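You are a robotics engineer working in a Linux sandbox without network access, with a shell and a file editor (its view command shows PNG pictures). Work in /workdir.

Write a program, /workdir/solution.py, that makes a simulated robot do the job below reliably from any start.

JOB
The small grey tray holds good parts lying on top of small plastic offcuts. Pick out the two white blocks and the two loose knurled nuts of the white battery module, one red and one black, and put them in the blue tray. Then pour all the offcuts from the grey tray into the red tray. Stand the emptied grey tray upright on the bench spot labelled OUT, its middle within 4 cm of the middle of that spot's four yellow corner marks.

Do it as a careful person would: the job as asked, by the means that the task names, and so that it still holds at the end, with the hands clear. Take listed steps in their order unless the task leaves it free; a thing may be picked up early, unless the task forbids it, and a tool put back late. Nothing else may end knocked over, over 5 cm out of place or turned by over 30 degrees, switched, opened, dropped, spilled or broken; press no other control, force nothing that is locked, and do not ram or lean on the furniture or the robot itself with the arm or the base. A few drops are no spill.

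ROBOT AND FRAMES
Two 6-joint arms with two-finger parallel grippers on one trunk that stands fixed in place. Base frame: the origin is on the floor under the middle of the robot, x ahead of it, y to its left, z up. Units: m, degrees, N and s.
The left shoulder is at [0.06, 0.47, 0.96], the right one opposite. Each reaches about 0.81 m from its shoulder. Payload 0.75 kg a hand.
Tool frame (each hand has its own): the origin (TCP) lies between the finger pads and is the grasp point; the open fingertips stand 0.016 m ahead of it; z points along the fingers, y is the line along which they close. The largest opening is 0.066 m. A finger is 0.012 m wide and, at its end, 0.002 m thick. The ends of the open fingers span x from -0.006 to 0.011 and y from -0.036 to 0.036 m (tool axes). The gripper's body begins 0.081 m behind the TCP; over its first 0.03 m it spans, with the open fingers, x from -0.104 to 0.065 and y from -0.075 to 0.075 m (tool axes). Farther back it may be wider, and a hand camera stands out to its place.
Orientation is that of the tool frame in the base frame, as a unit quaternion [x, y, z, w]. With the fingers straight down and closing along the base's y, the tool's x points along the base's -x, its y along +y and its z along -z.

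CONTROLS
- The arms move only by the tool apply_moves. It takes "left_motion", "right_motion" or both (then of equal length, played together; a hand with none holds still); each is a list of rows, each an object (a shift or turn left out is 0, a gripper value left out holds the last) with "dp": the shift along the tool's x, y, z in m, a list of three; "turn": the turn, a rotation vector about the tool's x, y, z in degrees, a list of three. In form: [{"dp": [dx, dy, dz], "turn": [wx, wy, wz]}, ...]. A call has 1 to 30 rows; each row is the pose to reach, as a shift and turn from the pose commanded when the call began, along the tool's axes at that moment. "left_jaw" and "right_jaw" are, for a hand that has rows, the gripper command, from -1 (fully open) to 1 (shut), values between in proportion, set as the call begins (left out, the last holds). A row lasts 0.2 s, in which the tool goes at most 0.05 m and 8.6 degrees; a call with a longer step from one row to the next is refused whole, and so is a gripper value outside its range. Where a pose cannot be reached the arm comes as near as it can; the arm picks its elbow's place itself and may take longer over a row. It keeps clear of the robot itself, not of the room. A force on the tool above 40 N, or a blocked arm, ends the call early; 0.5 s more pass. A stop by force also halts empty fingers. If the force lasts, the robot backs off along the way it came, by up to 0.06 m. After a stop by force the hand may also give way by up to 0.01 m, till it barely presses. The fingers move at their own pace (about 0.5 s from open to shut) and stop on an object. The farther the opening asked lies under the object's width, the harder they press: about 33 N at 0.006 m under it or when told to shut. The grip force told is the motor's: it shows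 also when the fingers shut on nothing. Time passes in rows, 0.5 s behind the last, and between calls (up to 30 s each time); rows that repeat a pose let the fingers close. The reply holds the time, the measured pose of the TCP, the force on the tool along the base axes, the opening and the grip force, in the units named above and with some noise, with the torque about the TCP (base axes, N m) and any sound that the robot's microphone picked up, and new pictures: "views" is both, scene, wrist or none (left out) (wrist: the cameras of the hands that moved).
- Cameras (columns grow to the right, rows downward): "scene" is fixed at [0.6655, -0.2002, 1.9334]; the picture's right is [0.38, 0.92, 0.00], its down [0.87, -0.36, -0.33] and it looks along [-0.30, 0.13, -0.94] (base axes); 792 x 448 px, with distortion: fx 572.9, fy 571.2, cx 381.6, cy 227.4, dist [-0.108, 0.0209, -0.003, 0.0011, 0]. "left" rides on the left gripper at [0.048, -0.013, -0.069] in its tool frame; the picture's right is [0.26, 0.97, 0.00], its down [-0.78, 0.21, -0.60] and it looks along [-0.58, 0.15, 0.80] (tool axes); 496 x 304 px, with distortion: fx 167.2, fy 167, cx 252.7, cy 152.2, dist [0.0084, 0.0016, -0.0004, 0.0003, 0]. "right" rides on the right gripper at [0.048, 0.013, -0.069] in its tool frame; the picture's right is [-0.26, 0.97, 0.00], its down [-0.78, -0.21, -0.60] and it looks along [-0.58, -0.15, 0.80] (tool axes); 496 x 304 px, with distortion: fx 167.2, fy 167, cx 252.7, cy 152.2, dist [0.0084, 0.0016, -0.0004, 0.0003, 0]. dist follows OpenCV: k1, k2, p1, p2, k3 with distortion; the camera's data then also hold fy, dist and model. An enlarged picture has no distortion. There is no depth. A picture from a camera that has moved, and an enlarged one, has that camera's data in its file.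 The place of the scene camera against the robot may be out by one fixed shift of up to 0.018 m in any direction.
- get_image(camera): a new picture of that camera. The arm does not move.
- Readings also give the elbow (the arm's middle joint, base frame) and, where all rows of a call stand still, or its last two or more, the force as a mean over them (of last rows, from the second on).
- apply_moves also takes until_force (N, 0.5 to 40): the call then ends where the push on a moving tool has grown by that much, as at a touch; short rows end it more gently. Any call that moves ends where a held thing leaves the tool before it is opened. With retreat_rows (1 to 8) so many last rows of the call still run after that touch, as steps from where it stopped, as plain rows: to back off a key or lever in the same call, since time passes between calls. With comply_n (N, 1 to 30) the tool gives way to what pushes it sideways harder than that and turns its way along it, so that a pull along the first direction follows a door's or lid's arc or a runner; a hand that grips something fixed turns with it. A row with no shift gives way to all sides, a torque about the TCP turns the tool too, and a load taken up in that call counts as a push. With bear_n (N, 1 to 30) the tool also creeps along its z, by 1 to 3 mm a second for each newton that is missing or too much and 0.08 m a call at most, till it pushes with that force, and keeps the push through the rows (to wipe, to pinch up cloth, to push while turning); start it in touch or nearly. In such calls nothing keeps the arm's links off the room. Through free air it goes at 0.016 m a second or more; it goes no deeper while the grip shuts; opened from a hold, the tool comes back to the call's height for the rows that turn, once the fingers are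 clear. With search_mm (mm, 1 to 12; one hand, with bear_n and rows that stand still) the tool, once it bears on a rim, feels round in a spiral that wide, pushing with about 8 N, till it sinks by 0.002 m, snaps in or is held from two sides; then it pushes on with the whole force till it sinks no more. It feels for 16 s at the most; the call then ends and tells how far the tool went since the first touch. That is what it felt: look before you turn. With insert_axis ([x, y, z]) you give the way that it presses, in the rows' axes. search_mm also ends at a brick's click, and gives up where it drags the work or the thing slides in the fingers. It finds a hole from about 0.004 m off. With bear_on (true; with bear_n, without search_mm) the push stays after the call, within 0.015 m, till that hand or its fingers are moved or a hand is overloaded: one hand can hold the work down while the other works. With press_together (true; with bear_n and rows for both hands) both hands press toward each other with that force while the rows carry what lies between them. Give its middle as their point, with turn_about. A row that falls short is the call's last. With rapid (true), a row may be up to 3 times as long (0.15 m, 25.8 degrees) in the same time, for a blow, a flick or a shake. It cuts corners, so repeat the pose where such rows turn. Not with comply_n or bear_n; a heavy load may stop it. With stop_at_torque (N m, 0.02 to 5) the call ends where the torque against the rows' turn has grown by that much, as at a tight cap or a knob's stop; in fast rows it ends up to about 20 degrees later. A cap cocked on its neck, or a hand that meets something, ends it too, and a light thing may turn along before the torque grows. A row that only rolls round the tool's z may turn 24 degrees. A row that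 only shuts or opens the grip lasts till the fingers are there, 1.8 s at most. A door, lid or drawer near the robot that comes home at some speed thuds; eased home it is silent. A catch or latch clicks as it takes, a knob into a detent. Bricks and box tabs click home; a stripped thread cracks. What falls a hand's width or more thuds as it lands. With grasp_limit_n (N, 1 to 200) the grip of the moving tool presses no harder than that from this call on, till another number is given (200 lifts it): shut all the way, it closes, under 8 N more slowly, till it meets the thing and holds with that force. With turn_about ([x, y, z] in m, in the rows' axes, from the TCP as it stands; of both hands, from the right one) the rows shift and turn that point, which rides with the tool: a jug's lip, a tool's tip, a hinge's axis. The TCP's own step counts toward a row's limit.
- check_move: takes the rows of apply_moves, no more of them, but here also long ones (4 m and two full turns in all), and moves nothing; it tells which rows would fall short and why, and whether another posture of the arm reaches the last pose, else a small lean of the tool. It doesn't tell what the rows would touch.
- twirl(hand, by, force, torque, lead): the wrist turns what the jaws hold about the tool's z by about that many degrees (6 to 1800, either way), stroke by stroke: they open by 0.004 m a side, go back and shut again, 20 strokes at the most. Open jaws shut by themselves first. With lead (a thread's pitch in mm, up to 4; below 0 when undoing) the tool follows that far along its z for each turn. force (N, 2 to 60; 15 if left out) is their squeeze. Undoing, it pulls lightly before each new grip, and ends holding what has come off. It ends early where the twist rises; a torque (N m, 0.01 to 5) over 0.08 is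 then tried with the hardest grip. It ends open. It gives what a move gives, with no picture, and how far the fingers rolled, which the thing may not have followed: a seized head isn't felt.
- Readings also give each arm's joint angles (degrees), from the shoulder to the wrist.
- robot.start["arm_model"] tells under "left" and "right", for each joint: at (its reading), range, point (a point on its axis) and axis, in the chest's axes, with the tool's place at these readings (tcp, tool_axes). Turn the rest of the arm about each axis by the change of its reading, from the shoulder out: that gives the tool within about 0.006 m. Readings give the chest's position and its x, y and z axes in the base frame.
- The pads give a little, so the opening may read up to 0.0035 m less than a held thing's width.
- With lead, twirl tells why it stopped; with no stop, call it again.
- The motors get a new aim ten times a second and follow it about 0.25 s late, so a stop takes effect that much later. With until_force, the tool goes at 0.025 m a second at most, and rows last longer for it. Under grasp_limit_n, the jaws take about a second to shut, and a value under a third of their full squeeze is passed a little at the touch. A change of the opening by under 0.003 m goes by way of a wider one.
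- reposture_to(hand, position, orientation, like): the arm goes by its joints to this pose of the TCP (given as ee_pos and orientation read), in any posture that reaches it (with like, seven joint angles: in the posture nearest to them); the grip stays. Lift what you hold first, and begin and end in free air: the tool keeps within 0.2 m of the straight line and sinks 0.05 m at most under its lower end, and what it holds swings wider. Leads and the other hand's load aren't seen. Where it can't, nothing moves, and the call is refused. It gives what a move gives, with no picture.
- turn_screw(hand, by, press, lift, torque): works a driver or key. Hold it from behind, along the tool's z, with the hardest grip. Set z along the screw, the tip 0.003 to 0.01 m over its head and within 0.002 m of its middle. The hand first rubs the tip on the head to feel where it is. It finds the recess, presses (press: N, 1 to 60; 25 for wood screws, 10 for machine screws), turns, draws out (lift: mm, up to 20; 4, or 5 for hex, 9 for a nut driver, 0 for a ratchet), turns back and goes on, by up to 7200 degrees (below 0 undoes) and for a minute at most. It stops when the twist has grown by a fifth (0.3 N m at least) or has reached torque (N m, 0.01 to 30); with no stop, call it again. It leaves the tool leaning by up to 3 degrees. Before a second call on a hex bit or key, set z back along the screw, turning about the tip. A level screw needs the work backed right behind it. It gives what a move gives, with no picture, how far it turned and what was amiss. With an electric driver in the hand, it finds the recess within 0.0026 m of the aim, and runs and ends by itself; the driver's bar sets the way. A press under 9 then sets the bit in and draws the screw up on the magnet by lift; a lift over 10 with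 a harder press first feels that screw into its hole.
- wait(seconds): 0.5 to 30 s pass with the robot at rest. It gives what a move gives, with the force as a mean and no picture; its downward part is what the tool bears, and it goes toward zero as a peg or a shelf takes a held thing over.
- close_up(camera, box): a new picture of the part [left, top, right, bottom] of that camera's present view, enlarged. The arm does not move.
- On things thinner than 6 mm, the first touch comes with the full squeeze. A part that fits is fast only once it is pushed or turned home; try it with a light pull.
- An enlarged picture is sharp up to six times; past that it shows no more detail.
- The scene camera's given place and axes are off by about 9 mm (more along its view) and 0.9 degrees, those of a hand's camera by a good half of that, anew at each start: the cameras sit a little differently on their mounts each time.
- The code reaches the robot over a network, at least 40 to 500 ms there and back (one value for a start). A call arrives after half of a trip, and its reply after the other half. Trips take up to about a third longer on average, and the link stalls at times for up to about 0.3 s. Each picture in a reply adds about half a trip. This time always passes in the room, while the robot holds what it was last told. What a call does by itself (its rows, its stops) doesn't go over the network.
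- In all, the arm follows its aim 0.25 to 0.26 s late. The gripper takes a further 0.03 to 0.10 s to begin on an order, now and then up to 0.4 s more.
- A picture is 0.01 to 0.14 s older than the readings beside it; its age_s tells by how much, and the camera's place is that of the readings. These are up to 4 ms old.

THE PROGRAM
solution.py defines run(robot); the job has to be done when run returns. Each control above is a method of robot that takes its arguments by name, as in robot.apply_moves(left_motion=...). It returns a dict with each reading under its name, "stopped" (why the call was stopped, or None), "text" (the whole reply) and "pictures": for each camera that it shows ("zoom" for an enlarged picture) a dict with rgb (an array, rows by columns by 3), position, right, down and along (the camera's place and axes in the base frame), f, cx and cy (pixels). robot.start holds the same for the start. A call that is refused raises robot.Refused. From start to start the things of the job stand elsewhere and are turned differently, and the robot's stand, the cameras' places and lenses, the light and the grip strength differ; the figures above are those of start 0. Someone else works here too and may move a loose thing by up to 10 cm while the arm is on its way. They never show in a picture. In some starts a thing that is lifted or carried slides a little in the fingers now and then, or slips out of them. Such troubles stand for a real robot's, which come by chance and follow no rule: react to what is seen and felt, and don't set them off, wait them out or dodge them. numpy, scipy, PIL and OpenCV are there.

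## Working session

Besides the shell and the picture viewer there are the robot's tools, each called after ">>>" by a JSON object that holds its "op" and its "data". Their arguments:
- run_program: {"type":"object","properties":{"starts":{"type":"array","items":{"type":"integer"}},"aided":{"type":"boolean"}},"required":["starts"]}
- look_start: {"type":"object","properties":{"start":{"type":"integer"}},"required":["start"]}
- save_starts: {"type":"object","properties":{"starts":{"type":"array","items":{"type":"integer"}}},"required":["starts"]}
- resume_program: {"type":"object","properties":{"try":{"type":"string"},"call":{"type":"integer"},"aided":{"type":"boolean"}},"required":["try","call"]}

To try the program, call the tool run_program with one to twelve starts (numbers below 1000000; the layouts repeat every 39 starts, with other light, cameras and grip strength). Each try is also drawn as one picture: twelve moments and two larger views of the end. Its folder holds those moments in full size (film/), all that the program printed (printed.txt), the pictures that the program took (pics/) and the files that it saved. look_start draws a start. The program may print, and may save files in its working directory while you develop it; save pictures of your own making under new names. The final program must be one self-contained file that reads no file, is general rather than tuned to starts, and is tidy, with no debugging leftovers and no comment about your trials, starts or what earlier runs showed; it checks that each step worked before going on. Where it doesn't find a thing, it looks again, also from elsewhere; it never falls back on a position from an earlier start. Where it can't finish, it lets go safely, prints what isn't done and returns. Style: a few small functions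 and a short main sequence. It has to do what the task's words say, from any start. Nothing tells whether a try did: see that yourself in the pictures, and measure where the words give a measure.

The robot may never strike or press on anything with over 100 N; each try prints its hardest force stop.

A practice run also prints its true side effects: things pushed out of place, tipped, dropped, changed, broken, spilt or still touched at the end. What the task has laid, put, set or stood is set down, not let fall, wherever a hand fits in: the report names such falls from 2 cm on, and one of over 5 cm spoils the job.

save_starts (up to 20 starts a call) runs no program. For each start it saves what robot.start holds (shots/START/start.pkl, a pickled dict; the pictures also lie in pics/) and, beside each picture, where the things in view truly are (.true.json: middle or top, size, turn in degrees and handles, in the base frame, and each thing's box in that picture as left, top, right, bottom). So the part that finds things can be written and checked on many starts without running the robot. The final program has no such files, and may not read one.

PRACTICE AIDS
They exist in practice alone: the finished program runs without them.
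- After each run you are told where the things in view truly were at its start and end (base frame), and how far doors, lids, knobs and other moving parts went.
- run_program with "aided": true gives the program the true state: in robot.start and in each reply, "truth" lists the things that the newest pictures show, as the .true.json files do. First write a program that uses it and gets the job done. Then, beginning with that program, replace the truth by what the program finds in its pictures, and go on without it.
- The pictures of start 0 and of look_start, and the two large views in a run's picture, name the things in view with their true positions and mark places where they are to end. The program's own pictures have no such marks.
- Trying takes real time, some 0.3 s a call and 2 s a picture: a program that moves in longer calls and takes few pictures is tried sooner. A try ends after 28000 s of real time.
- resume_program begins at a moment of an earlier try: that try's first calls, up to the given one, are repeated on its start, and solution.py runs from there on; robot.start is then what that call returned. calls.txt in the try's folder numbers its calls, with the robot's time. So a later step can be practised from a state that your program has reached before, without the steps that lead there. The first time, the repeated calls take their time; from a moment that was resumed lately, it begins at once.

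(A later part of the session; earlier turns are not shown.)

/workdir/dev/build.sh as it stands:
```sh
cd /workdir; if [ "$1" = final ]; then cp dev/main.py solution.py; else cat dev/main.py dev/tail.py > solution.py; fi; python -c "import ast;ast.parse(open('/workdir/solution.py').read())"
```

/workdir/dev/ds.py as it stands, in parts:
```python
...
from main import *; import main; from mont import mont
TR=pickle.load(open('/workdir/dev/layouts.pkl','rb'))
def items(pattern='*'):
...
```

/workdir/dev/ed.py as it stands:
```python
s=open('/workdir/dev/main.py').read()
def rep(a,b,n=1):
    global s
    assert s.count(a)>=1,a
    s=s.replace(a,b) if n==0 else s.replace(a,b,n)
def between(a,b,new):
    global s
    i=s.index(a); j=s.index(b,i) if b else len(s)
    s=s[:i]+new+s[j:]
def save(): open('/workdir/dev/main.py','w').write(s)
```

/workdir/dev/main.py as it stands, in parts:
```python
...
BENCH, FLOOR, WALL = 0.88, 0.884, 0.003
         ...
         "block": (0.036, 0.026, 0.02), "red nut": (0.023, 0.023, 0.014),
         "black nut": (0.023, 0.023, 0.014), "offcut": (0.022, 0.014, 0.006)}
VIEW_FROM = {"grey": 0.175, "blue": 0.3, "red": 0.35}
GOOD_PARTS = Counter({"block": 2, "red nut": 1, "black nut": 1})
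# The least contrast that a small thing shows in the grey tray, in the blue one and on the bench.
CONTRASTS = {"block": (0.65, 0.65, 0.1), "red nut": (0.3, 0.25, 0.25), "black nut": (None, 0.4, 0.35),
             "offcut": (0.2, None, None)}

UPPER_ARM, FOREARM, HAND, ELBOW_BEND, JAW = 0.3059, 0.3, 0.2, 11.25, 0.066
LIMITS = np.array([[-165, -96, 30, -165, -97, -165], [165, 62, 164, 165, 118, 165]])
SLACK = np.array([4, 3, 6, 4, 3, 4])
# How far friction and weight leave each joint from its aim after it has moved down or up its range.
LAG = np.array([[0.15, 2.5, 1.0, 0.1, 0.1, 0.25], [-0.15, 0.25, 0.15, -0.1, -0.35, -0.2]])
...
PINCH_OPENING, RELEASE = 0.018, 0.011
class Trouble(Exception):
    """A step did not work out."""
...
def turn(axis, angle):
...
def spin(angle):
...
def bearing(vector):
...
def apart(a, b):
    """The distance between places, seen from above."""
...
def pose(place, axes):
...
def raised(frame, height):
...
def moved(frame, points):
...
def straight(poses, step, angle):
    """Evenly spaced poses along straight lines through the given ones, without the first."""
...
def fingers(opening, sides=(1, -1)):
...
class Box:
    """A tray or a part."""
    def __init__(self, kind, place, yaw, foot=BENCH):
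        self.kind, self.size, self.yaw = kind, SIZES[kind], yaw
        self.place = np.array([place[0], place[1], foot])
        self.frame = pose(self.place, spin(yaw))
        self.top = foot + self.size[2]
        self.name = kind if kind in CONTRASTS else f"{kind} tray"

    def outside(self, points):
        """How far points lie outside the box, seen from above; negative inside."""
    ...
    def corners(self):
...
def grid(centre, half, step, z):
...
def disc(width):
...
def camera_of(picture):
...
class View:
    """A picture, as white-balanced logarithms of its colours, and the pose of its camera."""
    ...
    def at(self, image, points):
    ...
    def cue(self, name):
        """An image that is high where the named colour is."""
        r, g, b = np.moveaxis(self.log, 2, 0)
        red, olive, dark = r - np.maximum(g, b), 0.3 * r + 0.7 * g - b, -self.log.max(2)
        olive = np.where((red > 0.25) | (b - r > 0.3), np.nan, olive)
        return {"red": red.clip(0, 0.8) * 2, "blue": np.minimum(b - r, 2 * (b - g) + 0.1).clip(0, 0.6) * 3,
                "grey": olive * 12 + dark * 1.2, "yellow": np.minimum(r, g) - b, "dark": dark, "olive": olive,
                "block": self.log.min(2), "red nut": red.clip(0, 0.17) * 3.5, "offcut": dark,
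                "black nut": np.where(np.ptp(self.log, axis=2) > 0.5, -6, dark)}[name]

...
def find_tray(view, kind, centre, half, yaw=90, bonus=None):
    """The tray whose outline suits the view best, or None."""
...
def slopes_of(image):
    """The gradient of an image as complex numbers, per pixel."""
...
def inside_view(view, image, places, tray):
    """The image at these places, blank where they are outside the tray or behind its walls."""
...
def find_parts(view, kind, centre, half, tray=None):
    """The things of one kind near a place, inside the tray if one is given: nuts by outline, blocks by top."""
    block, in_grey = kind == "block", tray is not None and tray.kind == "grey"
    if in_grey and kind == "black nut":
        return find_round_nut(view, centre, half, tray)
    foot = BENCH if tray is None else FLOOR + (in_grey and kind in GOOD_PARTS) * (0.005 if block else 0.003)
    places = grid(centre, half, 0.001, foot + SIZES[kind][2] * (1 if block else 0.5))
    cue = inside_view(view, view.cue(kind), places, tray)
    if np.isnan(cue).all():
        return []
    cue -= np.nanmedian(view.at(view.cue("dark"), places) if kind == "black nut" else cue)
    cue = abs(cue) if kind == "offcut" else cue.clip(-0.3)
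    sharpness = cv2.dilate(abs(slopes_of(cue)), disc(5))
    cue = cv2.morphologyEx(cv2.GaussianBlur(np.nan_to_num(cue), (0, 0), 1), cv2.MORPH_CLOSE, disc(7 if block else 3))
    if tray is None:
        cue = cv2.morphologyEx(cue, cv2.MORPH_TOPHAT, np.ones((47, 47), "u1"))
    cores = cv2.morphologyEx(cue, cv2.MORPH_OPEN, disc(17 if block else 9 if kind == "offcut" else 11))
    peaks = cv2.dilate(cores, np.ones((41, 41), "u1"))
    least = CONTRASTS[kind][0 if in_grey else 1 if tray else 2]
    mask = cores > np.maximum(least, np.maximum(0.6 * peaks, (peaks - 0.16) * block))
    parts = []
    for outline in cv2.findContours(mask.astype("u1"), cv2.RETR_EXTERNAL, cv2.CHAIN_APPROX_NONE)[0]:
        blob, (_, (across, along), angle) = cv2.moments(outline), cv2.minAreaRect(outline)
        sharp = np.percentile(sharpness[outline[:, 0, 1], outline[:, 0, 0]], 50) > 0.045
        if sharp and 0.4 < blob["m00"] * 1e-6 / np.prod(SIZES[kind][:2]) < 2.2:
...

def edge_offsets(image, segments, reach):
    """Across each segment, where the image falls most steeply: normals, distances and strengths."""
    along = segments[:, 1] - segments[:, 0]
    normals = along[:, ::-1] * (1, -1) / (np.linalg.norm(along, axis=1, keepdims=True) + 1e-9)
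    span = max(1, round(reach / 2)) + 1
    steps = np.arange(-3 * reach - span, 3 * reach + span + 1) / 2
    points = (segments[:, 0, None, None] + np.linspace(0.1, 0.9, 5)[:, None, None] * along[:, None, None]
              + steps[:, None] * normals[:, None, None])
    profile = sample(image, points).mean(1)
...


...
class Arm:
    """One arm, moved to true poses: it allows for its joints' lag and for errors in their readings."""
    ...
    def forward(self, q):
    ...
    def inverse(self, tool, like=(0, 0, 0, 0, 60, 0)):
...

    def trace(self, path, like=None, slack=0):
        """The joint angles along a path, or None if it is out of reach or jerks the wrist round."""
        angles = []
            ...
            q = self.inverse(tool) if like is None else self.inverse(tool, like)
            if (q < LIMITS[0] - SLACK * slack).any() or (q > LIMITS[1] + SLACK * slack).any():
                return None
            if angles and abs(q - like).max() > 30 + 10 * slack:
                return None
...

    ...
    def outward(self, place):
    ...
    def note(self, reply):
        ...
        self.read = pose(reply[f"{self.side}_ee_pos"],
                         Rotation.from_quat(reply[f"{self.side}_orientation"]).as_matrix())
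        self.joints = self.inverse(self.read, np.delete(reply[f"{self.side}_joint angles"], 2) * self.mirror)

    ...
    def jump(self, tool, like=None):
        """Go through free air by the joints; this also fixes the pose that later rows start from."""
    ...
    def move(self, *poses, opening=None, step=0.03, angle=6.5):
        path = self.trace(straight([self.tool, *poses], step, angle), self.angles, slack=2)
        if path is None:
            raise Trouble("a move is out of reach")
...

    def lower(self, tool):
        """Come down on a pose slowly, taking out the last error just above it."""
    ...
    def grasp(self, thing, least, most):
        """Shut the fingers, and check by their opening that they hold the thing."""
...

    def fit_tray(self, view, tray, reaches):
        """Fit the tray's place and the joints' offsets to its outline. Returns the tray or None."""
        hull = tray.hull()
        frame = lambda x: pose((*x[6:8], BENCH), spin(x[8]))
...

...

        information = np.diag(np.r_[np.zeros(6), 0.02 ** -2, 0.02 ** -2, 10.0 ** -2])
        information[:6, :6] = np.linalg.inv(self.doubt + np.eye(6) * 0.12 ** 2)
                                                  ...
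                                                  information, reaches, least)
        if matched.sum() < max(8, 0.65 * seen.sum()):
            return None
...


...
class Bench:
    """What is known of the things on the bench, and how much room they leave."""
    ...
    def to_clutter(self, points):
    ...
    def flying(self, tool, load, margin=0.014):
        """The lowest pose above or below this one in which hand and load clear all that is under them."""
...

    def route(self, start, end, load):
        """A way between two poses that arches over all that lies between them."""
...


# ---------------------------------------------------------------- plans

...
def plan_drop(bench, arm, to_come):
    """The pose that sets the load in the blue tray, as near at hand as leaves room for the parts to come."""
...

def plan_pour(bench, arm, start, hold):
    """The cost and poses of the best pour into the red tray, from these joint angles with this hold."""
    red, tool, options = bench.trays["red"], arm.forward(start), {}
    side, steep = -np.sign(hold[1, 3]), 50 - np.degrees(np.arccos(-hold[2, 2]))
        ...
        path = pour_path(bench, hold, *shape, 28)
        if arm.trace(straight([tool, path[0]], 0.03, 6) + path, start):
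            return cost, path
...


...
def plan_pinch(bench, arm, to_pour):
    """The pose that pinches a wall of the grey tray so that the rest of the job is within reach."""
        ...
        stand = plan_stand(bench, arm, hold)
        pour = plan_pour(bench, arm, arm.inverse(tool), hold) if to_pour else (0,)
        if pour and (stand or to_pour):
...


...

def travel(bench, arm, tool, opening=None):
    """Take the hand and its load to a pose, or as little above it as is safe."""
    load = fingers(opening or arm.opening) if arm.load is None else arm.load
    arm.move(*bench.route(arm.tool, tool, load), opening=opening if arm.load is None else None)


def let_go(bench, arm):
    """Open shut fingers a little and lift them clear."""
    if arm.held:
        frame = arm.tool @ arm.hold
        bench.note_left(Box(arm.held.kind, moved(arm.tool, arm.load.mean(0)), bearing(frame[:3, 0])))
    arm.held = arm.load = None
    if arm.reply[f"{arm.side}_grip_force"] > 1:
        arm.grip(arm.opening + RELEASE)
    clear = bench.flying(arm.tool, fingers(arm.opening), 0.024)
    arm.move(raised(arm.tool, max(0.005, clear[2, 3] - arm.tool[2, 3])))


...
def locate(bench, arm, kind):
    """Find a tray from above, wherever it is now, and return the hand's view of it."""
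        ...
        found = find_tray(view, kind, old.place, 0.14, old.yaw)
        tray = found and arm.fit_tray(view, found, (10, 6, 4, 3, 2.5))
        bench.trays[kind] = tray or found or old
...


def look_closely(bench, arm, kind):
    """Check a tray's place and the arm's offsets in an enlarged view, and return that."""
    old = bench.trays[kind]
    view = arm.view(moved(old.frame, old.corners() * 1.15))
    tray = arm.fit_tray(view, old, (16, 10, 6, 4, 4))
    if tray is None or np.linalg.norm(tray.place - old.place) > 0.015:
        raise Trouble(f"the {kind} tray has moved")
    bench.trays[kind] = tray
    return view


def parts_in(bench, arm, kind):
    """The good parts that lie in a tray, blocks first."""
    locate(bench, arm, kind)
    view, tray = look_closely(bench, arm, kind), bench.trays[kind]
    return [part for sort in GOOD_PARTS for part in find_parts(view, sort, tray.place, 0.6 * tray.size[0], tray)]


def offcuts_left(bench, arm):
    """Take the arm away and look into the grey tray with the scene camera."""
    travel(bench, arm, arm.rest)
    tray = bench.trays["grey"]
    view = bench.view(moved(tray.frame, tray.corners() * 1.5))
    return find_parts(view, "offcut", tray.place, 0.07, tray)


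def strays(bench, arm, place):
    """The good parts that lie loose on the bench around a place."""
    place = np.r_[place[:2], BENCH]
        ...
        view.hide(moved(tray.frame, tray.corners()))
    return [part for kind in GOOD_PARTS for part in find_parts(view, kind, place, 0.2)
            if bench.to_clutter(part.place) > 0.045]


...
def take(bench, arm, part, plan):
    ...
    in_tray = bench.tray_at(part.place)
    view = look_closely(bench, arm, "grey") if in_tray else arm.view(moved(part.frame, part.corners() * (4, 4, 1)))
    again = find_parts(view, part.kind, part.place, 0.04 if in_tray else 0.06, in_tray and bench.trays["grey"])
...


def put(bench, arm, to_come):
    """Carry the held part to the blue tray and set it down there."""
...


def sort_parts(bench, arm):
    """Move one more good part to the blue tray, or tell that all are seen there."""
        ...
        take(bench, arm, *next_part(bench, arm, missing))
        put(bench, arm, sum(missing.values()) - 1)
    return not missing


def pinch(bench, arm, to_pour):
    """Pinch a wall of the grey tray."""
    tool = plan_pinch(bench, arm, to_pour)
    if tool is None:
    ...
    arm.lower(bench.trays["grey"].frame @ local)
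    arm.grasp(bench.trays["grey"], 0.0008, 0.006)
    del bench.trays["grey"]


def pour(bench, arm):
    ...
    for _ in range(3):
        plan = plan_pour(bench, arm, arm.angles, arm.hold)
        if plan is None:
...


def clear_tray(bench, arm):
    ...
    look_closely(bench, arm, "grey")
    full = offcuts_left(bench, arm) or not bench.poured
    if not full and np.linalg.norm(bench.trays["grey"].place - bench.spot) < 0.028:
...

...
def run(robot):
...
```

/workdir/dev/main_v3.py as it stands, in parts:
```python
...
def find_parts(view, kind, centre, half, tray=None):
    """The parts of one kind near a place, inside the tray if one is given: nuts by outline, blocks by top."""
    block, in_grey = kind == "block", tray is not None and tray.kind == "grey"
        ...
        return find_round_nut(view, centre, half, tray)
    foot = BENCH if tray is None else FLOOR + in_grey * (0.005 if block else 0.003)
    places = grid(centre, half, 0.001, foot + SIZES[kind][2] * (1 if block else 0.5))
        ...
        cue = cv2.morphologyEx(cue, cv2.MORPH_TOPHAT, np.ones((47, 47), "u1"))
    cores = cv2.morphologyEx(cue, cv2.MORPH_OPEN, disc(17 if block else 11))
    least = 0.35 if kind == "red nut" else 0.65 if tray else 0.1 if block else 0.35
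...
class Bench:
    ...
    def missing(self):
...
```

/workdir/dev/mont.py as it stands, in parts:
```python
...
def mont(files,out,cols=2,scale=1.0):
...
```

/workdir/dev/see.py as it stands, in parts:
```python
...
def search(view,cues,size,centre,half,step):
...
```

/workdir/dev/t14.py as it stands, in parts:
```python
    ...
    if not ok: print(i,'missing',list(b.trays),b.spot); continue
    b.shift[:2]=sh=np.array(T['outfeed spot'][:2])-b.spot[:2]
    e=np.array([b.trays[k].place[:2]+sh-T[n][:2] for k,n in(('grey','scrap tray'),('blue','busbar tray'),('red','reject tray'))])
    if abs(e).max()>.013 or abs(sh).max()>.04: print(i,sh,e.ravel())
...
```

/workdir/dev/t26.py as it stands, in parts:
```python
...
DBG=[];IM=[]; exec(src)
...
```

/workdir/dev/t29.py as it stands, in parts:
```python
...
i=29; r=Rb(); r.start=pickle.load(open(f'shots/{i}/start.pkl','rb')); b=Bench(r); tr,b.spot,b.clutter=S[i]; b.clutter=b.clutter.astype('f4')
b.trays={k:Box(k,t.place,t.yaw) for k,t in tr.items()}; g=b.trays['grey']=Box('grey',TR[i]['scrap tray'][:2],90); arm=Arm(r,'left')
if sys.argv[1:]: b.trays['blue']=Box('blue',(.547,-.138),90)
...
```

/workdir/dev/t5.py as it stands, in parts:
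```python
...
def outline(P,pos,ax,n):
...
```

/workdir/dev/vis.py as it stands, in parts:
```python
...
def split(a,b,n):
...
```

View /workdir/dev/a.png

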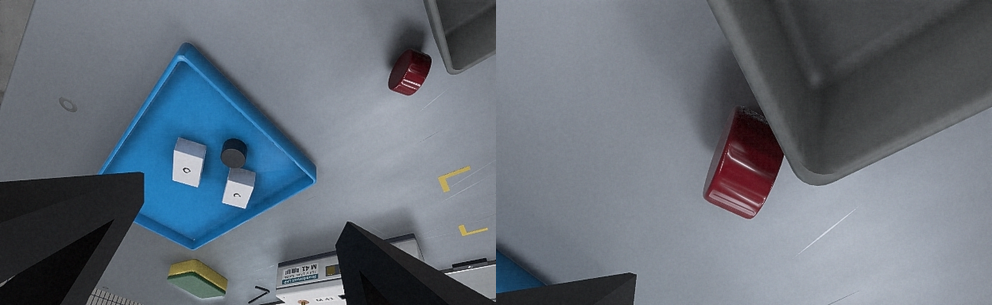

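```bash
cd /workdir/dev && python - <<'E'
from ed import *
# route with a dip
between("    def route(self","# ---------------------------------------------------------------- plans",'''    def route(self, path, load):
        """These poses, raised into an arch over all that lies between the first and the last."""
        heights = np.array([max(tool[2, 3], self.flying(tool, load)[2, 3]) for tool in path])
        for _ in range(300):
            heights[1:-1] = np.maximum(heights[1:-1], (heights[2:] + heights[:-2]) / 2)
        return [raised(tool, height - tool[2, 3]) for tool, height in zip(path, heights)]


''')
between("def travel(","def let_go(",'''def travel(bench, arm, tool, opening=None):
    """Take the hand and its load to a pose, or as little above it as is safe."""
    load = fingers(opening or arm.opening) if arm.load is None else arm.load
    line = [arm.tool, *straight([arm.tool, tool], 0.025, 6)]
    # Dipping the fingers on the way keeps the wrist from stretching out, where it would whirl round.
    for dip in (0, 10, 20, 30):
        dips = dip * np.sin(np.linspace(0, np.pi, len(line)))
        path = bench.route([pose(p[:3, 3], turn(spin(arm.outward(p[:3, 3]))[:, 1], a) @ p[:3, :3])
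                            for p, a in zip(line, dips)], load)
        angles = arm.trace(path, arm.angles, slack=2, jerk=30)
        if angles and angles[-1][4] > 0:
            return arm.move(*path, opening=opening if arm.load is None else None)
    raise Trouble("there is no way for the hand to its goal")


''')
rep("def trace(self, path, like=None, slack=0):","def trace(self, path, like=None, slack=0, jerk=30):")
rep("abs(q - like).max() > 30 + 10 * slack:","abs(q - like).max() > jerk:")
rep("self.angles, slack=2)\n        if path is None","self.angles, slack=2, jerk=50)\n        if path is None")
rep("        if arm.trace(straight([tool, path[0]], 0.03, 6) + path, start):","        if arm.trace(path):")
rep('def plan_pour(bench, arm, start, hold):\n    """The cost and poses of the best pour into the red tray, from these joint angles with this hold."""\n    red, tool, options = bench.trays["red"], arm.forward(start), {}','def plan_pour(bench, arm, tool, hold):\n    """The cost and poses of the best pour into the red tray, from this pose with this hold."""\n    red, options = bench.trays["red"], {}')
rep("plan_pour(bench, arm, arm.inverse(tool), hold)","plan_pour(bench, arm, tool, hold)")
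rep("plan_pour(bench, arm, arm.angles, arm.hold)","plan_pour(bench, arm, arm.tool, arm.hold)")
# tray fits
rep('''    def fit_tray(self, view, tray, reaches):
        """Fit the tray's place and the joints' offsets to its outline. Returns the tray or None."""
''','''    def fit_tray(self, view, tray, leeway, reaches):
        """Fit the tray's place and the joints' offsets to its outline. Returns the tray or None."""
''')
rep("np.r_[np.zeros(6), 0.02 ** -2, 0.02 ** -2, 10.0 ** -2]","np.r_[np.zeros(6), (leeway * np.array([1, 1, 500])) ** -2]")
rep("        if matched.sum() < max(8, 0.65 * seen.sum()):","        if matched.sum() < max(8, 0.65 * seen.sum()) or apart(x[6:8], tray.place[:2]) > 3 * leeway:")
rep("arm.fit_tray(view, found, (10, 6, 4, 3, 2.5))","arm.fit_tray(view, found, 0.02, (10, 6, 4, 3, 2.5))")
between("def look_closely(","def parts_in(",'''def look_closely(bench, arm, kind):
    """Refine a tray's place and the arm's offsets in an enlarged view. Returns it and whether they fit."""
    old = bench.trays[kind]
    view = arm.view(moved(old.frame, old.corners() * 1.15))
    tray = arm.fit_tray(view, old, 0.004, (16, 10, 6, 4, 4))
    bench.trays[kind] = tray or old
    return view, tray is not None


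def come_down(bench, arm, kind, plan, height, opening=None):
    """Lower the hand to a pose planned at a tray, after making sure that the tray has stayed in place."""
    stayed = False
    for _ in range(4):
        tool, before = plan(), bench.trays[kind]
        if tool is None:
            raise Trouble(f"there is no room or reach for the hand at the {before.name}")
        travel(bench, arm, raised(tool, height), opening)
        if look_closely(bench, arm, kind)[1] or stayed:
            return arm.lower(bench.trays[kind].frame @ np.linalg.inv(before.frame) @ tool)
        locate(bench, arm, kind)
        stayed = apart(bench.trays[kind].place, before.place) < 0.01
    raise Trouble(f"the {before.name} does not stay in place")


''')
rep("view, tray = look_closely(bench, arm, kind), bench.trays[kind]","view, tray = look_closely(bench, arm, kind)[0], bench.trays[kind]")
rep('''    view = look_closely(bench, arm, "grey") if in_tray''','''    view = look_closely(bench, arm, "grey")[0] if in_tray''')
between("def put(","def sort_parts(","")
rep('''        put(bench, arm, sum(missing.values()) - 1)
''','''        come_down(bench, arm, "blue", lambda: plan_drop(bench, arm, sum(missing.values()) - 1), 0.03)
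        let_go(bench, arm)
''')
between('''    tool = plan_pinch(bench, arm, to_pour)''','''    arm.grasp(bench.trays["grey"]''','''    come_down(bench, arm, "grey", lambda: plan_pinch(bench, arm, to_pour), 0, PINCH_OPENING)
''')
between('''    tray = bench.trays["grey"]
    view = bench.view(moved''',"def strays(",'''    tray = bench.trays["grey"]
    view = bench.view(moved(tray.frame, tray.corners() * 1.6))
    tray = find_tray(view, "grey", tray.place, 0.024, tray.yaw)
    return tray and find_parts(view, "offcut", tray.place, 0.07, tray)


''')
rep("full = offcuts_left(bench, arm) or not bench.poured","full = not bench.poured or offcuts_left(bench, arm)")
rep('''    return [part for kind in GOOD_PARTS for part in find_parts(view, kind, place, 0.2)
            if bench.to_clutter(part.place) > 0.045]''','''    parts = [part for kind in GOOD_PARTS for part in find_parts(view, kind, place, 0.2)]
    return sorted((part for part in parts if bench.to_clutter(part.place) > 0.045),
                  key=lambda part: apart(part.place, place))''')
save()
E
cat > t30.py <<'E'
from t26 import *
import re,os
for f in sorted(glob.glob('/workdir/runs/01[5-9]_start*')+glob.glob('/workdir/runs/0[2-9]*_start*')):
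    out='/workdir/dev/parts/'+f.split('/')[-1]+'.scene'
    if not os.path.exists(out):
        if not os.path.exists(f+'/log.pkl'): continue
        st,L=pickle.load(open(f+'/log.pkl','rb')); txt=open(f+'/log.txt').read(); items=[]
        sh=np.array(re.search(r'align shift \[(.*?)\]',txt)[1].split(),float)/1e3
        for i,(n,k,o) in enumerate(L):
            if n=='close_up' and k['camera']=='scene':
                m=[m for m in re.finditer(r'#(\d+) \d+s fit_tray grey\[(.*?)\](-?\d+)',txt) if int(m[1])<=i][-1]
                items.append((i+1,o['pictures']['zoom'],sh,np.array(m[2].split(),float)/1e3,float(m[3])))
        pickle.dump(items,open(out,'wb'))
    s=''
    for i,p,sh,pl,yaw in pickle.load(open(out,'rb')):
        v=View(p,pose(sh,np.eye(3))@camera_of(p)); t=find_tray(v,'grey',np.r_[pl,.88],.024,yaw); DBG.clear()
        if t is None: s+=' NONE'; continue
        n=len(find_parts(v,'offcut',t.place,.07,t)); s+=' | %s%d'%('E' if pl[0]>.55 else 'F',n)+''.join(' %.1f/%.0f/%.0f'%(d[1],d[2]*100,d[4]*100) for d in DBG if .4<d[1]<2.2)
    print(f.split('/')[-1],s[:230])
E
python t30.py
```

```text
015_start40  | F3 0.9/33/81 0.7/35/78 1.5/9/40 | F3 0.9/33/81 0.7/35/78 1.5/7/41 | F3 0.9/32/78 0.9/33/73 1.5/8/42 | F3 0.9/32/77 0.9/33/73 1.5/7/42 | F3 0.9/32/78 0.9/32/74 1.6/10/44 | F3 0.9/32/79 0.8/33/75 1.6/12/41
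015_start44  | F3 0.8/29/64 0.5/6/29 1.2/25/63 | E0 0.5/4/23
015_start47  | F4 1.0/31/74 0.8/32/72 0.6/10/32 0.9/6/39 | F3 1.0/32/73 0.6/6/27 0.9/30/70 | E1 1.8/11/38 | E1 1.6/14/37 1.4/4/40 1.0/3/27 | E1 1.7/14/38 1.4/4/41 0.9/3/27 | E1 1.6/11/37
015_start49  | F3 1.0/33/69 0.8/28/69 1.4/14/43 | E2 1.5/14/29 0.9/17/25 | E2 0.9/5/30 1.1/15/26 | E3 0.5/16/22 0.4/6/22 0.8/4/29 0.8/16/29 | E2 0.7/13/24 1.0/5/33 | E2 0.7/14/24 1.4/12/32
015_start50  | F4 0.6/15/26 0.8/33/74 0.7/36/74 0.8/14/31 | E0 0.9/4/37 | E1 1.2/6/34 | E0 1.0/4/36 | E2 1.1/9/34 0.4/25/25 | E1 0.9/5/39
015_start68  | F3 1.0/29/62 1.0/22/62 0.8/9/32 | E2 0.5/7/56 1.0/9/27 | E0 0.9/3/35 | E0 | E0 0.9/4/38 | E0
```

```bash
cd /workdir/dev && cat > t31.py <<'E'
from ds import *
ims=[]
for f in sorted(glob.glob('/workdir/dev/parts/*.scene')):
    s=''
    for k,(i,p,sh,pl,yaw) in enumerate(pickle.load(open(f,'rb'))):
        v=View(p,pose(sh,np.eye(3))@camera_of(p)); t=find_tray(v,'grey',np.r_[pl,.88],.024,yaw)
        if t is None: s+=' NONE'; continue
        places=grid(t.place,.07,.001,FLOOR+.003); fl=inside_view(v,v.cue('dark'),places,t)
        ok=cv2.erode(np.isfinite(fl).astype('u1'),disc(13))>0; g=abs(slopes_of(fl))*ok
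        s+=' | %s %d %d %.0f'%('E' if pl[0]>.55 else 'F',(g>.04).sum(),(g>.06).sum(),g.max()*100)
        if k in(1,2): ims.append(np.dstack([(g*2500).clip(0,255),np.nan_to_num(np.exp(-fl)),ok*60]).astype('u1'))
    print(f.split('/')[-1],s)
mont(ims,'a.png',6,1.3)
E
python t31.py
```

```text
015_start40.scene  | F 1766 1362 80 | F 1663 1301 80 | F 1561 1251 79 | F 1676 1268 77 | F 1600 1212 79 | F 1533 1130 79
015_start44.scene  | F 1641 1337 58 | E 122 74 27
015_start47.scene  | F 1711 1355 86 | F 1666 1388 80 | E 120 30 9 | E 112 25 8 | E 118 37 9 | E 92 17 7
015_start49.scene  | F 1633 1257 74 | E 37 1 7 | E 24 0 5 | E 37 0 5 | E 98 59 20 | E 98 61 18
015_start50.scene  | F 1636 1237 61 | E 102 55 13 | E 248 120 14 | E 127 71 12 | E 229 128 16 | E 133 61 11
015_start68.scene  | F 1527 1247 67 | E 87 8 7 | E 24 1 6 | E 54 5 7 | E 49 7 7 | E 90 4 6
```

View /workdir/dev/a.png

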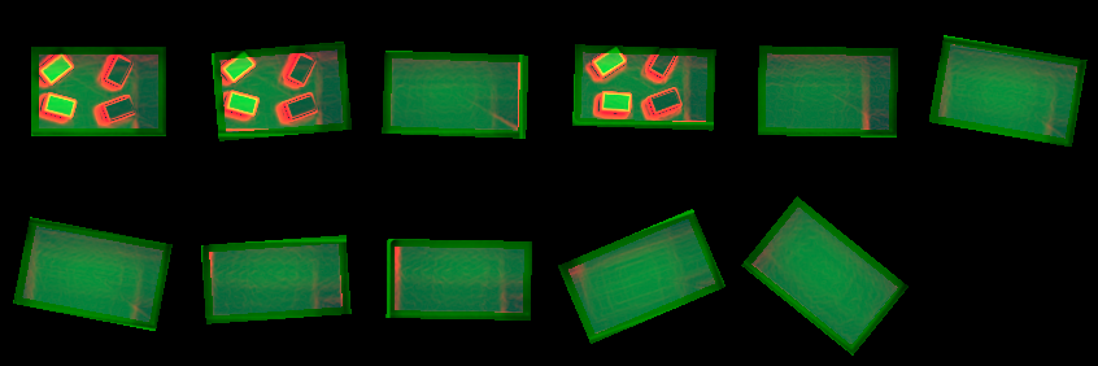

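```bash
cd /workdir/dev && cat > t31.py <<'E'
from ds import *
for f in sorted(glob.glob('/workdir/dev/parts/*.scene'))[int(sys.argv[1]) if sys.argv[1:] else 0:]:
    s=''
    for k,(i,p,sh,pl,yaw) in enumerate(pickle.load(open(f,'rb'))):
        v=View(p,pose(sh,np.eye(3))@camera_of(p)); t=find_tray(v,'grey',np.r_[pl,.88],.024,yaw)
        if t is None: s+=' NONE'; continue
        places=grid(t.place,.07,.001,FLOOR+.003); fl=inside_view(v,v.cue('dark'),places,t)
        g=slopes_of(fl)*cv2.erode(np.isfinite(fl).astype('u1'),disc(13)); e=g**2/abs(g+1e-9)**2*(abs(g)>.05)
        bl=lambda a:cv2.boxFilter(a.astype('f4'),-1,(25,25),normalize=False); c=bl(abs(e))-np.hypot(bl(e.real),bl(e.imag))
        if pl[0]>.55: s+=' E%.0f'%c.max()
        else: s+=' F'+','.join('%.0f'%c[np.linalg.norm((places-t.place-(a,.025,0))[...,:2],axis=-1)<.008].max() for a in(-.017,.017))
    print(f.split('/')[-1],s)
E
python t31.py
```

```text
015_start40.scene  F236,250 F233,203 F237,195 F230,195 F225,157 F192,131
015_start44.scene  F126,169 E18
015_start47.scene  F224,160 F218,167 E4 E3 E4 E1
015_start49.scene  F237,104 E0 E0 E0 E2 E2
015_start50.scene  F183,101 E2 E4 E2 E5 E9
015_start68.scene  F105,110 E8 E0 E1 E2 E1
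```

```bash
cd /workdir/dev && python - <<'E'
from ed import *
rep(', "offcut": (0.022, 0.014, 0.006)}','}')
rep(''',
             "offcut": (0.2, None, None)}''','}')
rep(' "offcut": dark,','')
rep('(in_grey and kind in GOOD_PARTS) *','in_grey *')
rep('''    cue -= np.nanmedian(view.at(view.cue("dark"), places) if kind == "black nut" else cue)
    cue = abs(cue) if kind == "offcut" else cue.clip(-0.3)
''','''    cue = (cue - np.nanmedian(view.at(view.cue("dark"), places) if kind == "black nut" else cue)).clip(-0.3)
''')
rep('17 if block else 9 if kind == "offcut" else 11','17 if block else 11')
rep('"""The things of one kind near','"""The parts of one kind near')
rep("that a small thing shows","that a part shows")
rep("kind if kind in CONTRASTS else","kind if kind in GOOD_PARTS else")
rep("def edge_offsets(",'''def is_littered(view, tray):
    """Whether a tray's floor shows a small thing: sharp edges that run two ways close together."""
    floor = inside_view(view, view.cue("dark"), grid(tray.place, 0.07, 0.001, FLOOR + 0.003), tray)
    slopes = slopes_of(floor) * cv2.erode(np.isfinite(floor).astype("u1"), disc(13))
    edges = np.exp(2j * np.angle(slopes)) * (abs(slopes) > 0.05)
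    count, *directions = [cv2.boxFilter(a, -1, (25, 25), normalize=False) for a in (abs(edges), edges.real, edges.imag)]
    return (count - np.hypot(*directions)).max() > 50


def edge_offsets(''')
rep('''    return tray and find_parts(view, "offcut", tray.place, 0.07, tray)''','''    return tray is not None and is_littered(view, tray)''')
save()
E
cat > kin.py <<'E'
"""Whole runs on an ideal arm with true perception: kin.py moved? seeds layouts..."""
import sys,pickle,time; sys.path.insert(0,'/workdir/dev')
import main; from main import *
np.set_printoptions(precision=0,suppress=True,linewidth=200)
S=pickle.load(open('/workdir/dev/t14.pkl','rb')); TR=pickle.load(open('/workdir/dev/layouts.pkl','rb'))
main.LAG[:]=0; W={}
class Dummy:
    def hide(s,*a): pass
class Rb:
    class Refused(Exception): pass
    def __init__(s,i): s.start=pickle.load(open(f'/workdir/shots/{i}/start.pkl','rb')); s.r=dict(s.start,stopped=None); s.arms={h:Arm(s,h) for h in('left','right')}; s.q={h:a.joints for h,a in s.arms.items()}; s.rows=0
    def put(s,h,T,like):
        a=s.arms[h]; s.q[h]=q=a.inverse(T,like); s.r=dict(s.r); s.r.update({h+'_ee_pos':T[:3,3],h+'_orientation':Rotation.from_matrix(T[:3,:3]).as_quat(),h+'_joint angles':np.insert(q*a.mirror,2,0)}); return s.r
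    def reposture_to(s,hand,position,orientation,like): return s.put(hand,pose(position,Rotation.from_quat(orientation).as_matrix()),np.delete(like,2)*s.arms[hand].mirror)
    def apply_moves(s,**k):
        h='left' if 'left_motion' in k else 'right'; T0=s.arms[h].forward(s.q[h])
        for row in k[h+'_motion']: s.put(h,T0@pose(row['dp'],turn(row['turn'],1)),s.q[h]); s.rows+=1
        if h+'_jaw' in k:
            w=(1-k[h+'_jaw'])/2*JAW; s.r[h+'_grip_force']=33*(w==0)
            if w==0:
                p=min(W['parts'],key=lambda p:apart(p.place,T0[:3,3])); w=.002
                if T0[2,3]<.9145 and apart(p.place,T0[:3,3])<.012: w=p.size[1]; W['parts'].remove(p)
            s.r[h+'_width']=w
        return s.r
def survey(b,arms):
    for a in arms: a.jump(a.rest)
    b.trays=dict(W['trays']); b.spot=W['spot']; b.clutter=W['clutter']
def calibrate(a): a.mount=np.eye(4)
def note_left(b,t,nl=Bench.note_left):
    nl(b,t)
    if t.kind=='grey': W['trays']['grey']=t
    else: W['parts'].append(Box(t.kind,t.place+rng.normal(0,.003,3),t.yaw,FLOOR))
noisy=lambda t:Box(t.kind,t.place+rng.normal(0,.001,3),t.yaw+rng.normal(0,1),t.place[2])
main.survey=survey; Arm.calibrate=calibrate; Arm.view=lambda a,p=None:Dummy(); Bench.view=lambda a,p=None:Dummy(); Bench.note_left=note_left
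main.find_tray=lambda v,k,*a,**kw:noisy(W['trays'][k]); Arm.fit_tray=lambda a,v,t,*r:noisy(W['trays'][t.kind]); main.find_spot=lambda *a:W['spot']; main.is_littered=lambda *a:False
main.find_parts=lambda v,k,c,h,t=None:[noisy(p) for p in W['parts'] if p.kind==k and t is not None and t.outside(p.place)<0]
def clear(a,b): return min(a.outside(moved(b.frame,grid((0,0),np.divide(b.size[:2],2),.005,0).reshape(-1,3))).min(),1)
for seed in range(*map(int,sys.argv[2].split(':'))):
  for i in map(int,sys.argv[3:]) if sys.argv[3:] else range(39):
    rng=np.random.default_rng([seed,i]); tr,spot,cl=S[i]; T=TR[i]
    W.update(trays={k:Box(k,T[n][:2],tr[k].yaw if k!='grey' else 90) for k,n in(('grey','scrap tray'),('blue','busbar tray'),('red','reject tray'))},spot=np.r_[T['outfeed spot'][:2],BENCH],clutter=cl.astype('f4')); note=''
    if sys.argv[1]!='none':
        k=sys.argv[1]; b=Bench(None); b.clutter=W['clutter']
        for _ in range(200):
            a=rng.uniform(0,360); d=rng.uniform(.04,.1)*spin(a)[:,0]; o=W['trays'][k]; n=Box(k,o.place+d,o.yaw+rng.uniform(-20,20))
            if all(clear(n,t)>.01 for t in [*W['trays'].values(),Box('grey',W['spot'],90)] if t.kind!=k or t.place[0]==W['spot'][0]) and b.to_clutter(moved(n.frame,n.corners())).min()>.01 and n.place[0]>.3: W['trays'][k]=n; note='%s %s %.0f'%(k,d[:2]*1e3,n.yaw); break
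    g=W['trays']['grey']; W['parts']=[Box(k,moved(g.frame,np.array([y,-x,0])),g.yaw,z) for k,x,y,z in(('block',0,-.034,.889),('block',0,.035,.889),('red nut',.016,-.002,.887),('black nut',-.016,-.001,.887))]
    out=[]; main.print=lambda *a:out.append(' '.join(map(str,a))[:70]); r=Rb(i); t0=time.time(); main.run(r)
    if out: print('\n',seed,i,note,dict(Counter(out)),flush=True)
    else: print('.',end='',flush=True)
E
time python kin.py none 0:1
```

```text
 0 0  {'Setback: there is no way for the hand to its goal': 6, 'Not done: the grey tray is not seen empty on the spot': 1}
....
 0 5  {'Setback: there is no way for the hand to its goal': 6, 'Not done: the grey tray is not seen empty on the spot': 1}
.......
 0 13  {'Setback: there is no way for the hand to its goal': 6, 'Not done: the grey tray is not seen empty on the spot': 1}
....
 0 18  {'Setback: there is no way for the hand to its goal': 6, 'Not done: the grey tray is not seen empty on the spot': 1}
....
 0 23  {'Setback: there is no way for the hand to its goal': 6, 'Not done: the grey tray is not seen empty on the spot': 1}
.....
 0 29  {'Setback: there is no way for the hand to its goal': 6, 'Not done: the grey tray is not seen empty on the spot': 1}
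......
 0 36  {'Setback: there is no way for the hand to its goal': 6, 'Not done: the grey tray is not seen empty on the spot': 1}
..
real	4m29.084s
user	4m26.623s
sys	0m0.186s
```

```bash
cd /workdir/dev && cat >> kin.py <<'E'
E
python - <<'E'
import sys; sys.argv=['kin','none','0:0']
exec(open('kin.py').read().split('for seed in')[0])
tv=main.travel
class Stop(BaseException): pass
def t(b,a,tool,o=None):
    try: tv(b,a,tool,o)
    except Trouble:
        print(a.tool[:3,3]*1e3,a.angles,'->',tool[:3,3]*1e3,a.inverse(tool),a.held and a.held.kind)
        line=[a.tool,*straight([a.tool,tool],.025,6)]; q=a.angles
        for p in b.route(line,a.load if a.held else fingers(.06))[1:5]: q=a.inverse(p,q); print('   ',p[:3,3]*1e3,q)
        raise Stop
main.travel=t
sys.argv=['kin','none','0:1','0','5','18','29']
exec('for seed in'+open('kin.py').read().split('for seed in')[1].replace('main.run(r)','\n    try: main.run(r)\n    except Stop: pass'))
E
```

```text
[475.  91. 916.] [-55.  29.  90.  61.  45. -94.] -> [419. 296. 974.] [-22. -12. 135. -48.  11.  54.] grey
    [469. 114. 953.] [-53.  21.  96.  59.  42. -88.]
    [462. 137. 970.] [-51.  15. 102.  59.  38. -84.]
    [456. 159. 971.] [-49.  10. 109.  60.  33. -82.]
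    [450. 182. 971.] [-46.   6. 115.  61.  27. -79.]
.[476.  89. 916.] [-55.  30.  89.  61.  47. -95.] -> [402. 404. 974.] [ -7. -22. 144. -41.  11.  46.] grey
    [471. 112. 973.] [-54.  21.  92.  56.  48. -86.]
    [ 466.  134. 1010.] [-53.  14.  94.  53.  48. -80.]
    [ 461.  157. 1010.] [-51.  10. 100.  54.  45. -79.]
    [ 455.  179. 1010.] [-49.   6. 106.  54.  42. -78.]
.[373.  43. 916.] [ -69.   28.   93.   60.   54. -103.] -> [369. 440. 974.] [ -1. -31. 150. -30.  13.  34.] grey
    [373.  66. 965.] [-68.  20.  96.  57.  56. -96.]
    [373.  89. 980.] [-67.  15. 100.  57.  55. -95.]
    [372. 113. 995.] [-65.  10. 104.  57.  54. -93.]
    [ 372.  136. 1010.] [-64.   5. 108.  56.  53. -90.]
.[473.  91. 916.] [-56.  29.  90.  61.  46. -95.] -> [453. 383. 974.] [ -8. -11. 134. -48.  11.  55.] grey
    [472. 116. 970.] [-54.  21.  93.  57.  47. -86.]
    [470. 140. 970.] [-51.  17. 100.  58.  42. -86.]
    [468. 164. 971.] [-49.  13. 105.  60.  38. -86.]
    [467. 189. 971.] [-46.   9. 110.  61.  34. -85.]
.
```

```bash
cd /workdir/dev && python - <<'E'
from ed import *
rep("[[-165, -96, 30, -165, -97, -165]","[[-165, -96, 30, -165, 20, -165]")
rep("SLACK = np.array([4, 3, 6, 4, 3, 4])","SLACK = np.array([[4, 3, 6, 4, 8, 4], [4, 3, 6, 4, 3, 4]])")
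rep("(q < LIMITS[0] - SLACK * slack).any() or (q > LIMITS[1] + SLACK * slack).any()","(q < LIMITS[0] - slack * SLACK[0]).any() or (q > LIMITS[1] + slack * SLACK[1]).any()")
rep('''        angles = arm.trace(path, arm.angles, slack=2, jerk=30)
        if angles and angles[-1][4] > 0:
''','''        if arm.trace(path, arm.angles, slack=2):
''')
rep("LIMITS = np.array","# The joint ranges in use; the wrist's bend is kept away from straight.\nLIMITS = np.array")
save()
E
export OMP_NUM_THREADS=1 OPENBLAS_NUM_THREADS=1; (python kin.py none 0:1 $(seq 0 19) > k1.txt &  python kin.py none 0:1 $(seq 20 38) > k2.txt; wait); cat k1.txt k2.txt
```

```text
 0 0  {'Setback: there is no way for the hand to its goal': 1}
......................................
```

```bash
cd /workdir/dev && cat > kin2.py <<'E'
import sys; args=sys.argv[1:]; sys.argv=['kin','none','0:0']
exec(open('kin.py').read().split('for seed in')[0])
tv=main.travel
class Stop(BaseException): pass
def t(b,a,tool,o=None):
    try: tv(b,a,tool,o)
    except Trouble:
        print(a.tool[:3,3]*1e3,a.angles,'->',tool[:3,3]*1e3,a.inverse(tool),a.held and a.held.kind)
        line=[a.tool,*straight([a.tool,tool],.025,6)]; q=a.angles
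        for p in b.route(line,a.load if a.held else fingers(.06)):
            q0=q; q=a.inverse(p,q)
            if not a.trace([p],q0,2) or abs(q-q0).max()>30: print('   ',p[:3,3]*1e3,q0,q); break
        raise Stop
main.travel=t
sys.argv=['kin']+args
exec('for seed in'+open('kin.py').read().split('for seed in')[1].replace('main.run(r)','\n    try: main.run(r)\n    except Stop: pass'))
E
python kin2.py none 0:1 0; export OMP_NUM_THREADS=1 OPENBLAS_NUM_THREADS=1; (timeout 560 python kin.py grey 0:1 > k1.txt &  timeout 560 python kin.py blue 0:1 > k2.txt; wait); cat k1.txt k2.txt
```

```text
[475.  91. 916.] [-55.  29.  90.  61.  45. -94.] -> [406. 305. 974.] [-12. -12. 135. -66.  29.  87.] grey
    [427. 241. 972.] [-36.  -3. 125.  38.  10. -43.] [-31.  -6. 129. -14.   7.  15.]
...
 0 2 grey [ 64. -65.] 85 {'Setback: no black nut is found where the fingers can take it': 9, 'Not done: not all good parts are seen in the blue tray': 1, 'Not done: nothing is poured, as a good part may still be in the grey t': 1}
...
 0 6 grey [-69. -20.] 95 {'Setback: there is no way for the hand to its goal': 1}
......
 0 13 grey [-41. -22.] 87 {'Setback: there is no way for the hand to its goal': 6, 'Not done: the grey tray is not seen empty on the spot': 1}
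.........................
 0 0 blue [-37. -43.] 32 {'Setback: there is no way for the hand to its goal': 5, 'Not done: the grey tray is not seen empty on the spot': 1}
.........................
 0 26 blue [ 90. -12.] 11 {'Setback: there is no way for the hand to its goal': 2, 'Setback: no block or black nut is found where the fingers can take it': 2}
............
```

```bash
cd /workdir/dev && python - <<'E'
s=open('kin2.py').read()
i=s.index("        for p in b.route"); j=s.index("        raise Stop")
s=s[:i]+'''        for dip in (0,10,20,30):
          q=a.angles; dips=dip*np.sin(np.linspace(0,np.pi,len(line)))
          for n,p in enumerate(b.route([pose(p[:3,3],turn(spin(a.outward(p[:3,3]))[:,1],d)@p[:3,:3]) for p,d in zip(line,dips)],a.load if a.held else fingers(.06))):
            q0=q; q=a.inverse(p,q)
            if not a.trace([p],q0,2) or abs(q-q0).max()>30: print('   ',n,len(line),p[:3,3]*1e3,q0,q); break
'''+s[j:]
open('kin2.py','w').write(s)
E
python kin2.py none 0:1 0; python kin2.py grey 0:1 6 13; python kin2.py blue 0:1 0 26
```

```text
[475.  91. 916.] [-55.  29.  90.  61.  45. -94.] -> [406. 305. 974.] [-12. -12. 135. -66.  29.  87.] grey
    7 11 [427. 241. 972.] [-36.  -3. 125.  38.  10. -43.] [-31.  -6. 129. -14.   7.  15.]
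    8 11 [420. 262. 975.] [-31.  -5. 123.  -5.  20.   6.] [-26.  -8. 127. -29.  20.  36.]
    9 11 [413. 283. 977.] [-26.  -7. 122. -19.  28.  25.] [-19. -10. 129. -42.  26.  56.]
    10 11 [406. 305. 974.] [-20. -10. 126. -35.  30.  48.] [-12. -12. 135. -66.  29.  87.]
.[361.  22. 916.] [ -72.   34.   82.   56.   64. -104.] -> [402. 346. 974.] [ -6. -16. 139. -66.  30.  87.] grey
    11 15 [393. 276. 973.] [-37. -13. 136.  42.   9. -47.] [-29. -15. 138. -14.   7.  15.]
    12 15 [396. 299. 974.] [-29. -14. 133.  -6.  17.   7.] [-22. -16. 136. -34.  18.  41.]
    13 15 [399. 323. 975.] [-22. -15. 132. -24.  24.  31.] [-14. -16. 136. -47.  25.  61.]
    13 15 [399. 323. 977.] [-22. -14. 129. -18.  30.  25.] [-14. -16. 134. -41.  27.  55.]
.[377.  20. 916.] [-69.  31.  88.  59.  54. -99.] -> [362. 338. 974.] [ -7. -23. 144. -64.  31.  86.] grey
    10 14 [365. 265. 973.] [-40. -15. 138.  41.   9. -46.] [-33. -18. 141. -12.   7.  13.]
    11 14 [364. 289. 974.] [-33. -17. 136.  -5.  18.   6.] [-25. -20. 140. -31.  18.  38.]
    12 14 [363. 314. 976.] [-26. -19. 136. -22.  25.  28.] [-17. -22. 141. -45.  26.  59.]
    13 14 [362. 338. 974.] [-17. -21. 139. -39.  28.  52.] [ -7. -23. 144. -64.  31.  86.]
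.[473.  88. 916.] [-56.  29.  90.  61.  45. -94.] -> [406. 303. 974.] [-12. -12. 135. -66.  29.  87.] grey
    7 11 [426. 238. 972.] [-37.  -3. 125.  38.  10. -42.] [-31.  -6. 129. -14.   7.  16.]
    8 11 [419. 260. 975.] [-32.  -5. 123.  -5.  20.   6.] [-26.  -8. 127. -29.  20.  36.]
    9 11 [413. 281. 977.] [-26.  -7. 122. -19.  28.  25.] [-20. -10. 129. -42.  26.  56.]
    10 11 [406. 303. 974.] [-20.  -9. 126. -35.  30.  48.] [-12. -12. 135. -66.  29.  87.]
.[419.  63. 962.] [-46.  34.  59.  -7.  80.  44.] -> [ 532. -100.  947.] [-50.  58.  30.   0.  42.   0.] block
    10 11 [ 532. -100.  981.] [-50.  54.  31.  -3.  50.   6.] [-50.  62.  16.   0.  52.   0.]
    5 11 [475. -18. 972.] [-47.  54.  22.  -8.  89.  26.] [-47.  60.  11.  -8.  90.  22.]
    3 11 [453.  14. 968.] [-46.  53.  24.  -8.  99.  33.] [-47.  59.  11.  -8. 105.  28.]
    2 11 [441.  31. 966.] [-46.  45.  38.  -7.  94.  38.] [-46.  60.  11.  -8. 111.  31.]
.
```

```bash
cd /workdir/dev && python - <<'E'
from ed import *
rep("if arm.trace(path, arm.angles, slack=2):","if arm.trace(path, arm.angles, slack=2, jerk=42):")
save()
E
python - <<'E'
import sys; sys.argv=['kin','none','0:0']
exec(open('kin.py').read().split('for seed in')[0])
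pg=main.plan_grasp
def t(b,a,p,o):
    r=pg(b,a,p,o); print(p.kind,p.place*1e3,r and (r[0][:3,3]*1e3,bearing(-r[0][:3,0]),r[1])); return r
main.plan_grasp=t
sys.argv=['kin','grey','0:1','2']
exec('for seed in'+open('kin.py').read().split('for seed in')[1]); print([(p.kind,p.place*1e3) for p in W['parts']],W['trays']['blue'].place)
E
cd ..; sh dev/build.sh
```

```text
block [481.   2. 889.] (array([482.,   5., 913.]), np.float64(-93.92012179808592), 0.034)
block [489.  69. 889.] (array([489.,  70., 913.]), np.float64(-95.12648704854745), 0.034)
red nut [500.  31. 887.] (array([497.,  31., 908.]), np.float64(-4.302687873752582), 0.037)
black nut [469.  34. 887.] None
black nut [469.  35. 887.] None
black nut [468.  35. 887.] None
black nut [469.  35. 887.] None
black nut [467.  37. 887.] None
black nut [469.  35. 887.] None
black nut [468.  35. 887.] None
black nut [467.  35. 887.] None
black nut [468.  36. 887.] None

 0 2 grey [ 64. -65.] 85 {'Setback: no black nut is found where the fingers can take it': 9, 'Not done: not all good parts are seen in the blue tray': 1, 'Not done: nothing is poured, as a good part may still be in the grey t': 1}
[('black nut', array([468.,  35., 887.])), ('block', array([ 439., -108.,  884.])), ('block', array([ 387., -118.,  884.])), ('red nut', array([ 341., -122.,  884.]))] [ 0. -0.  1.]
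```

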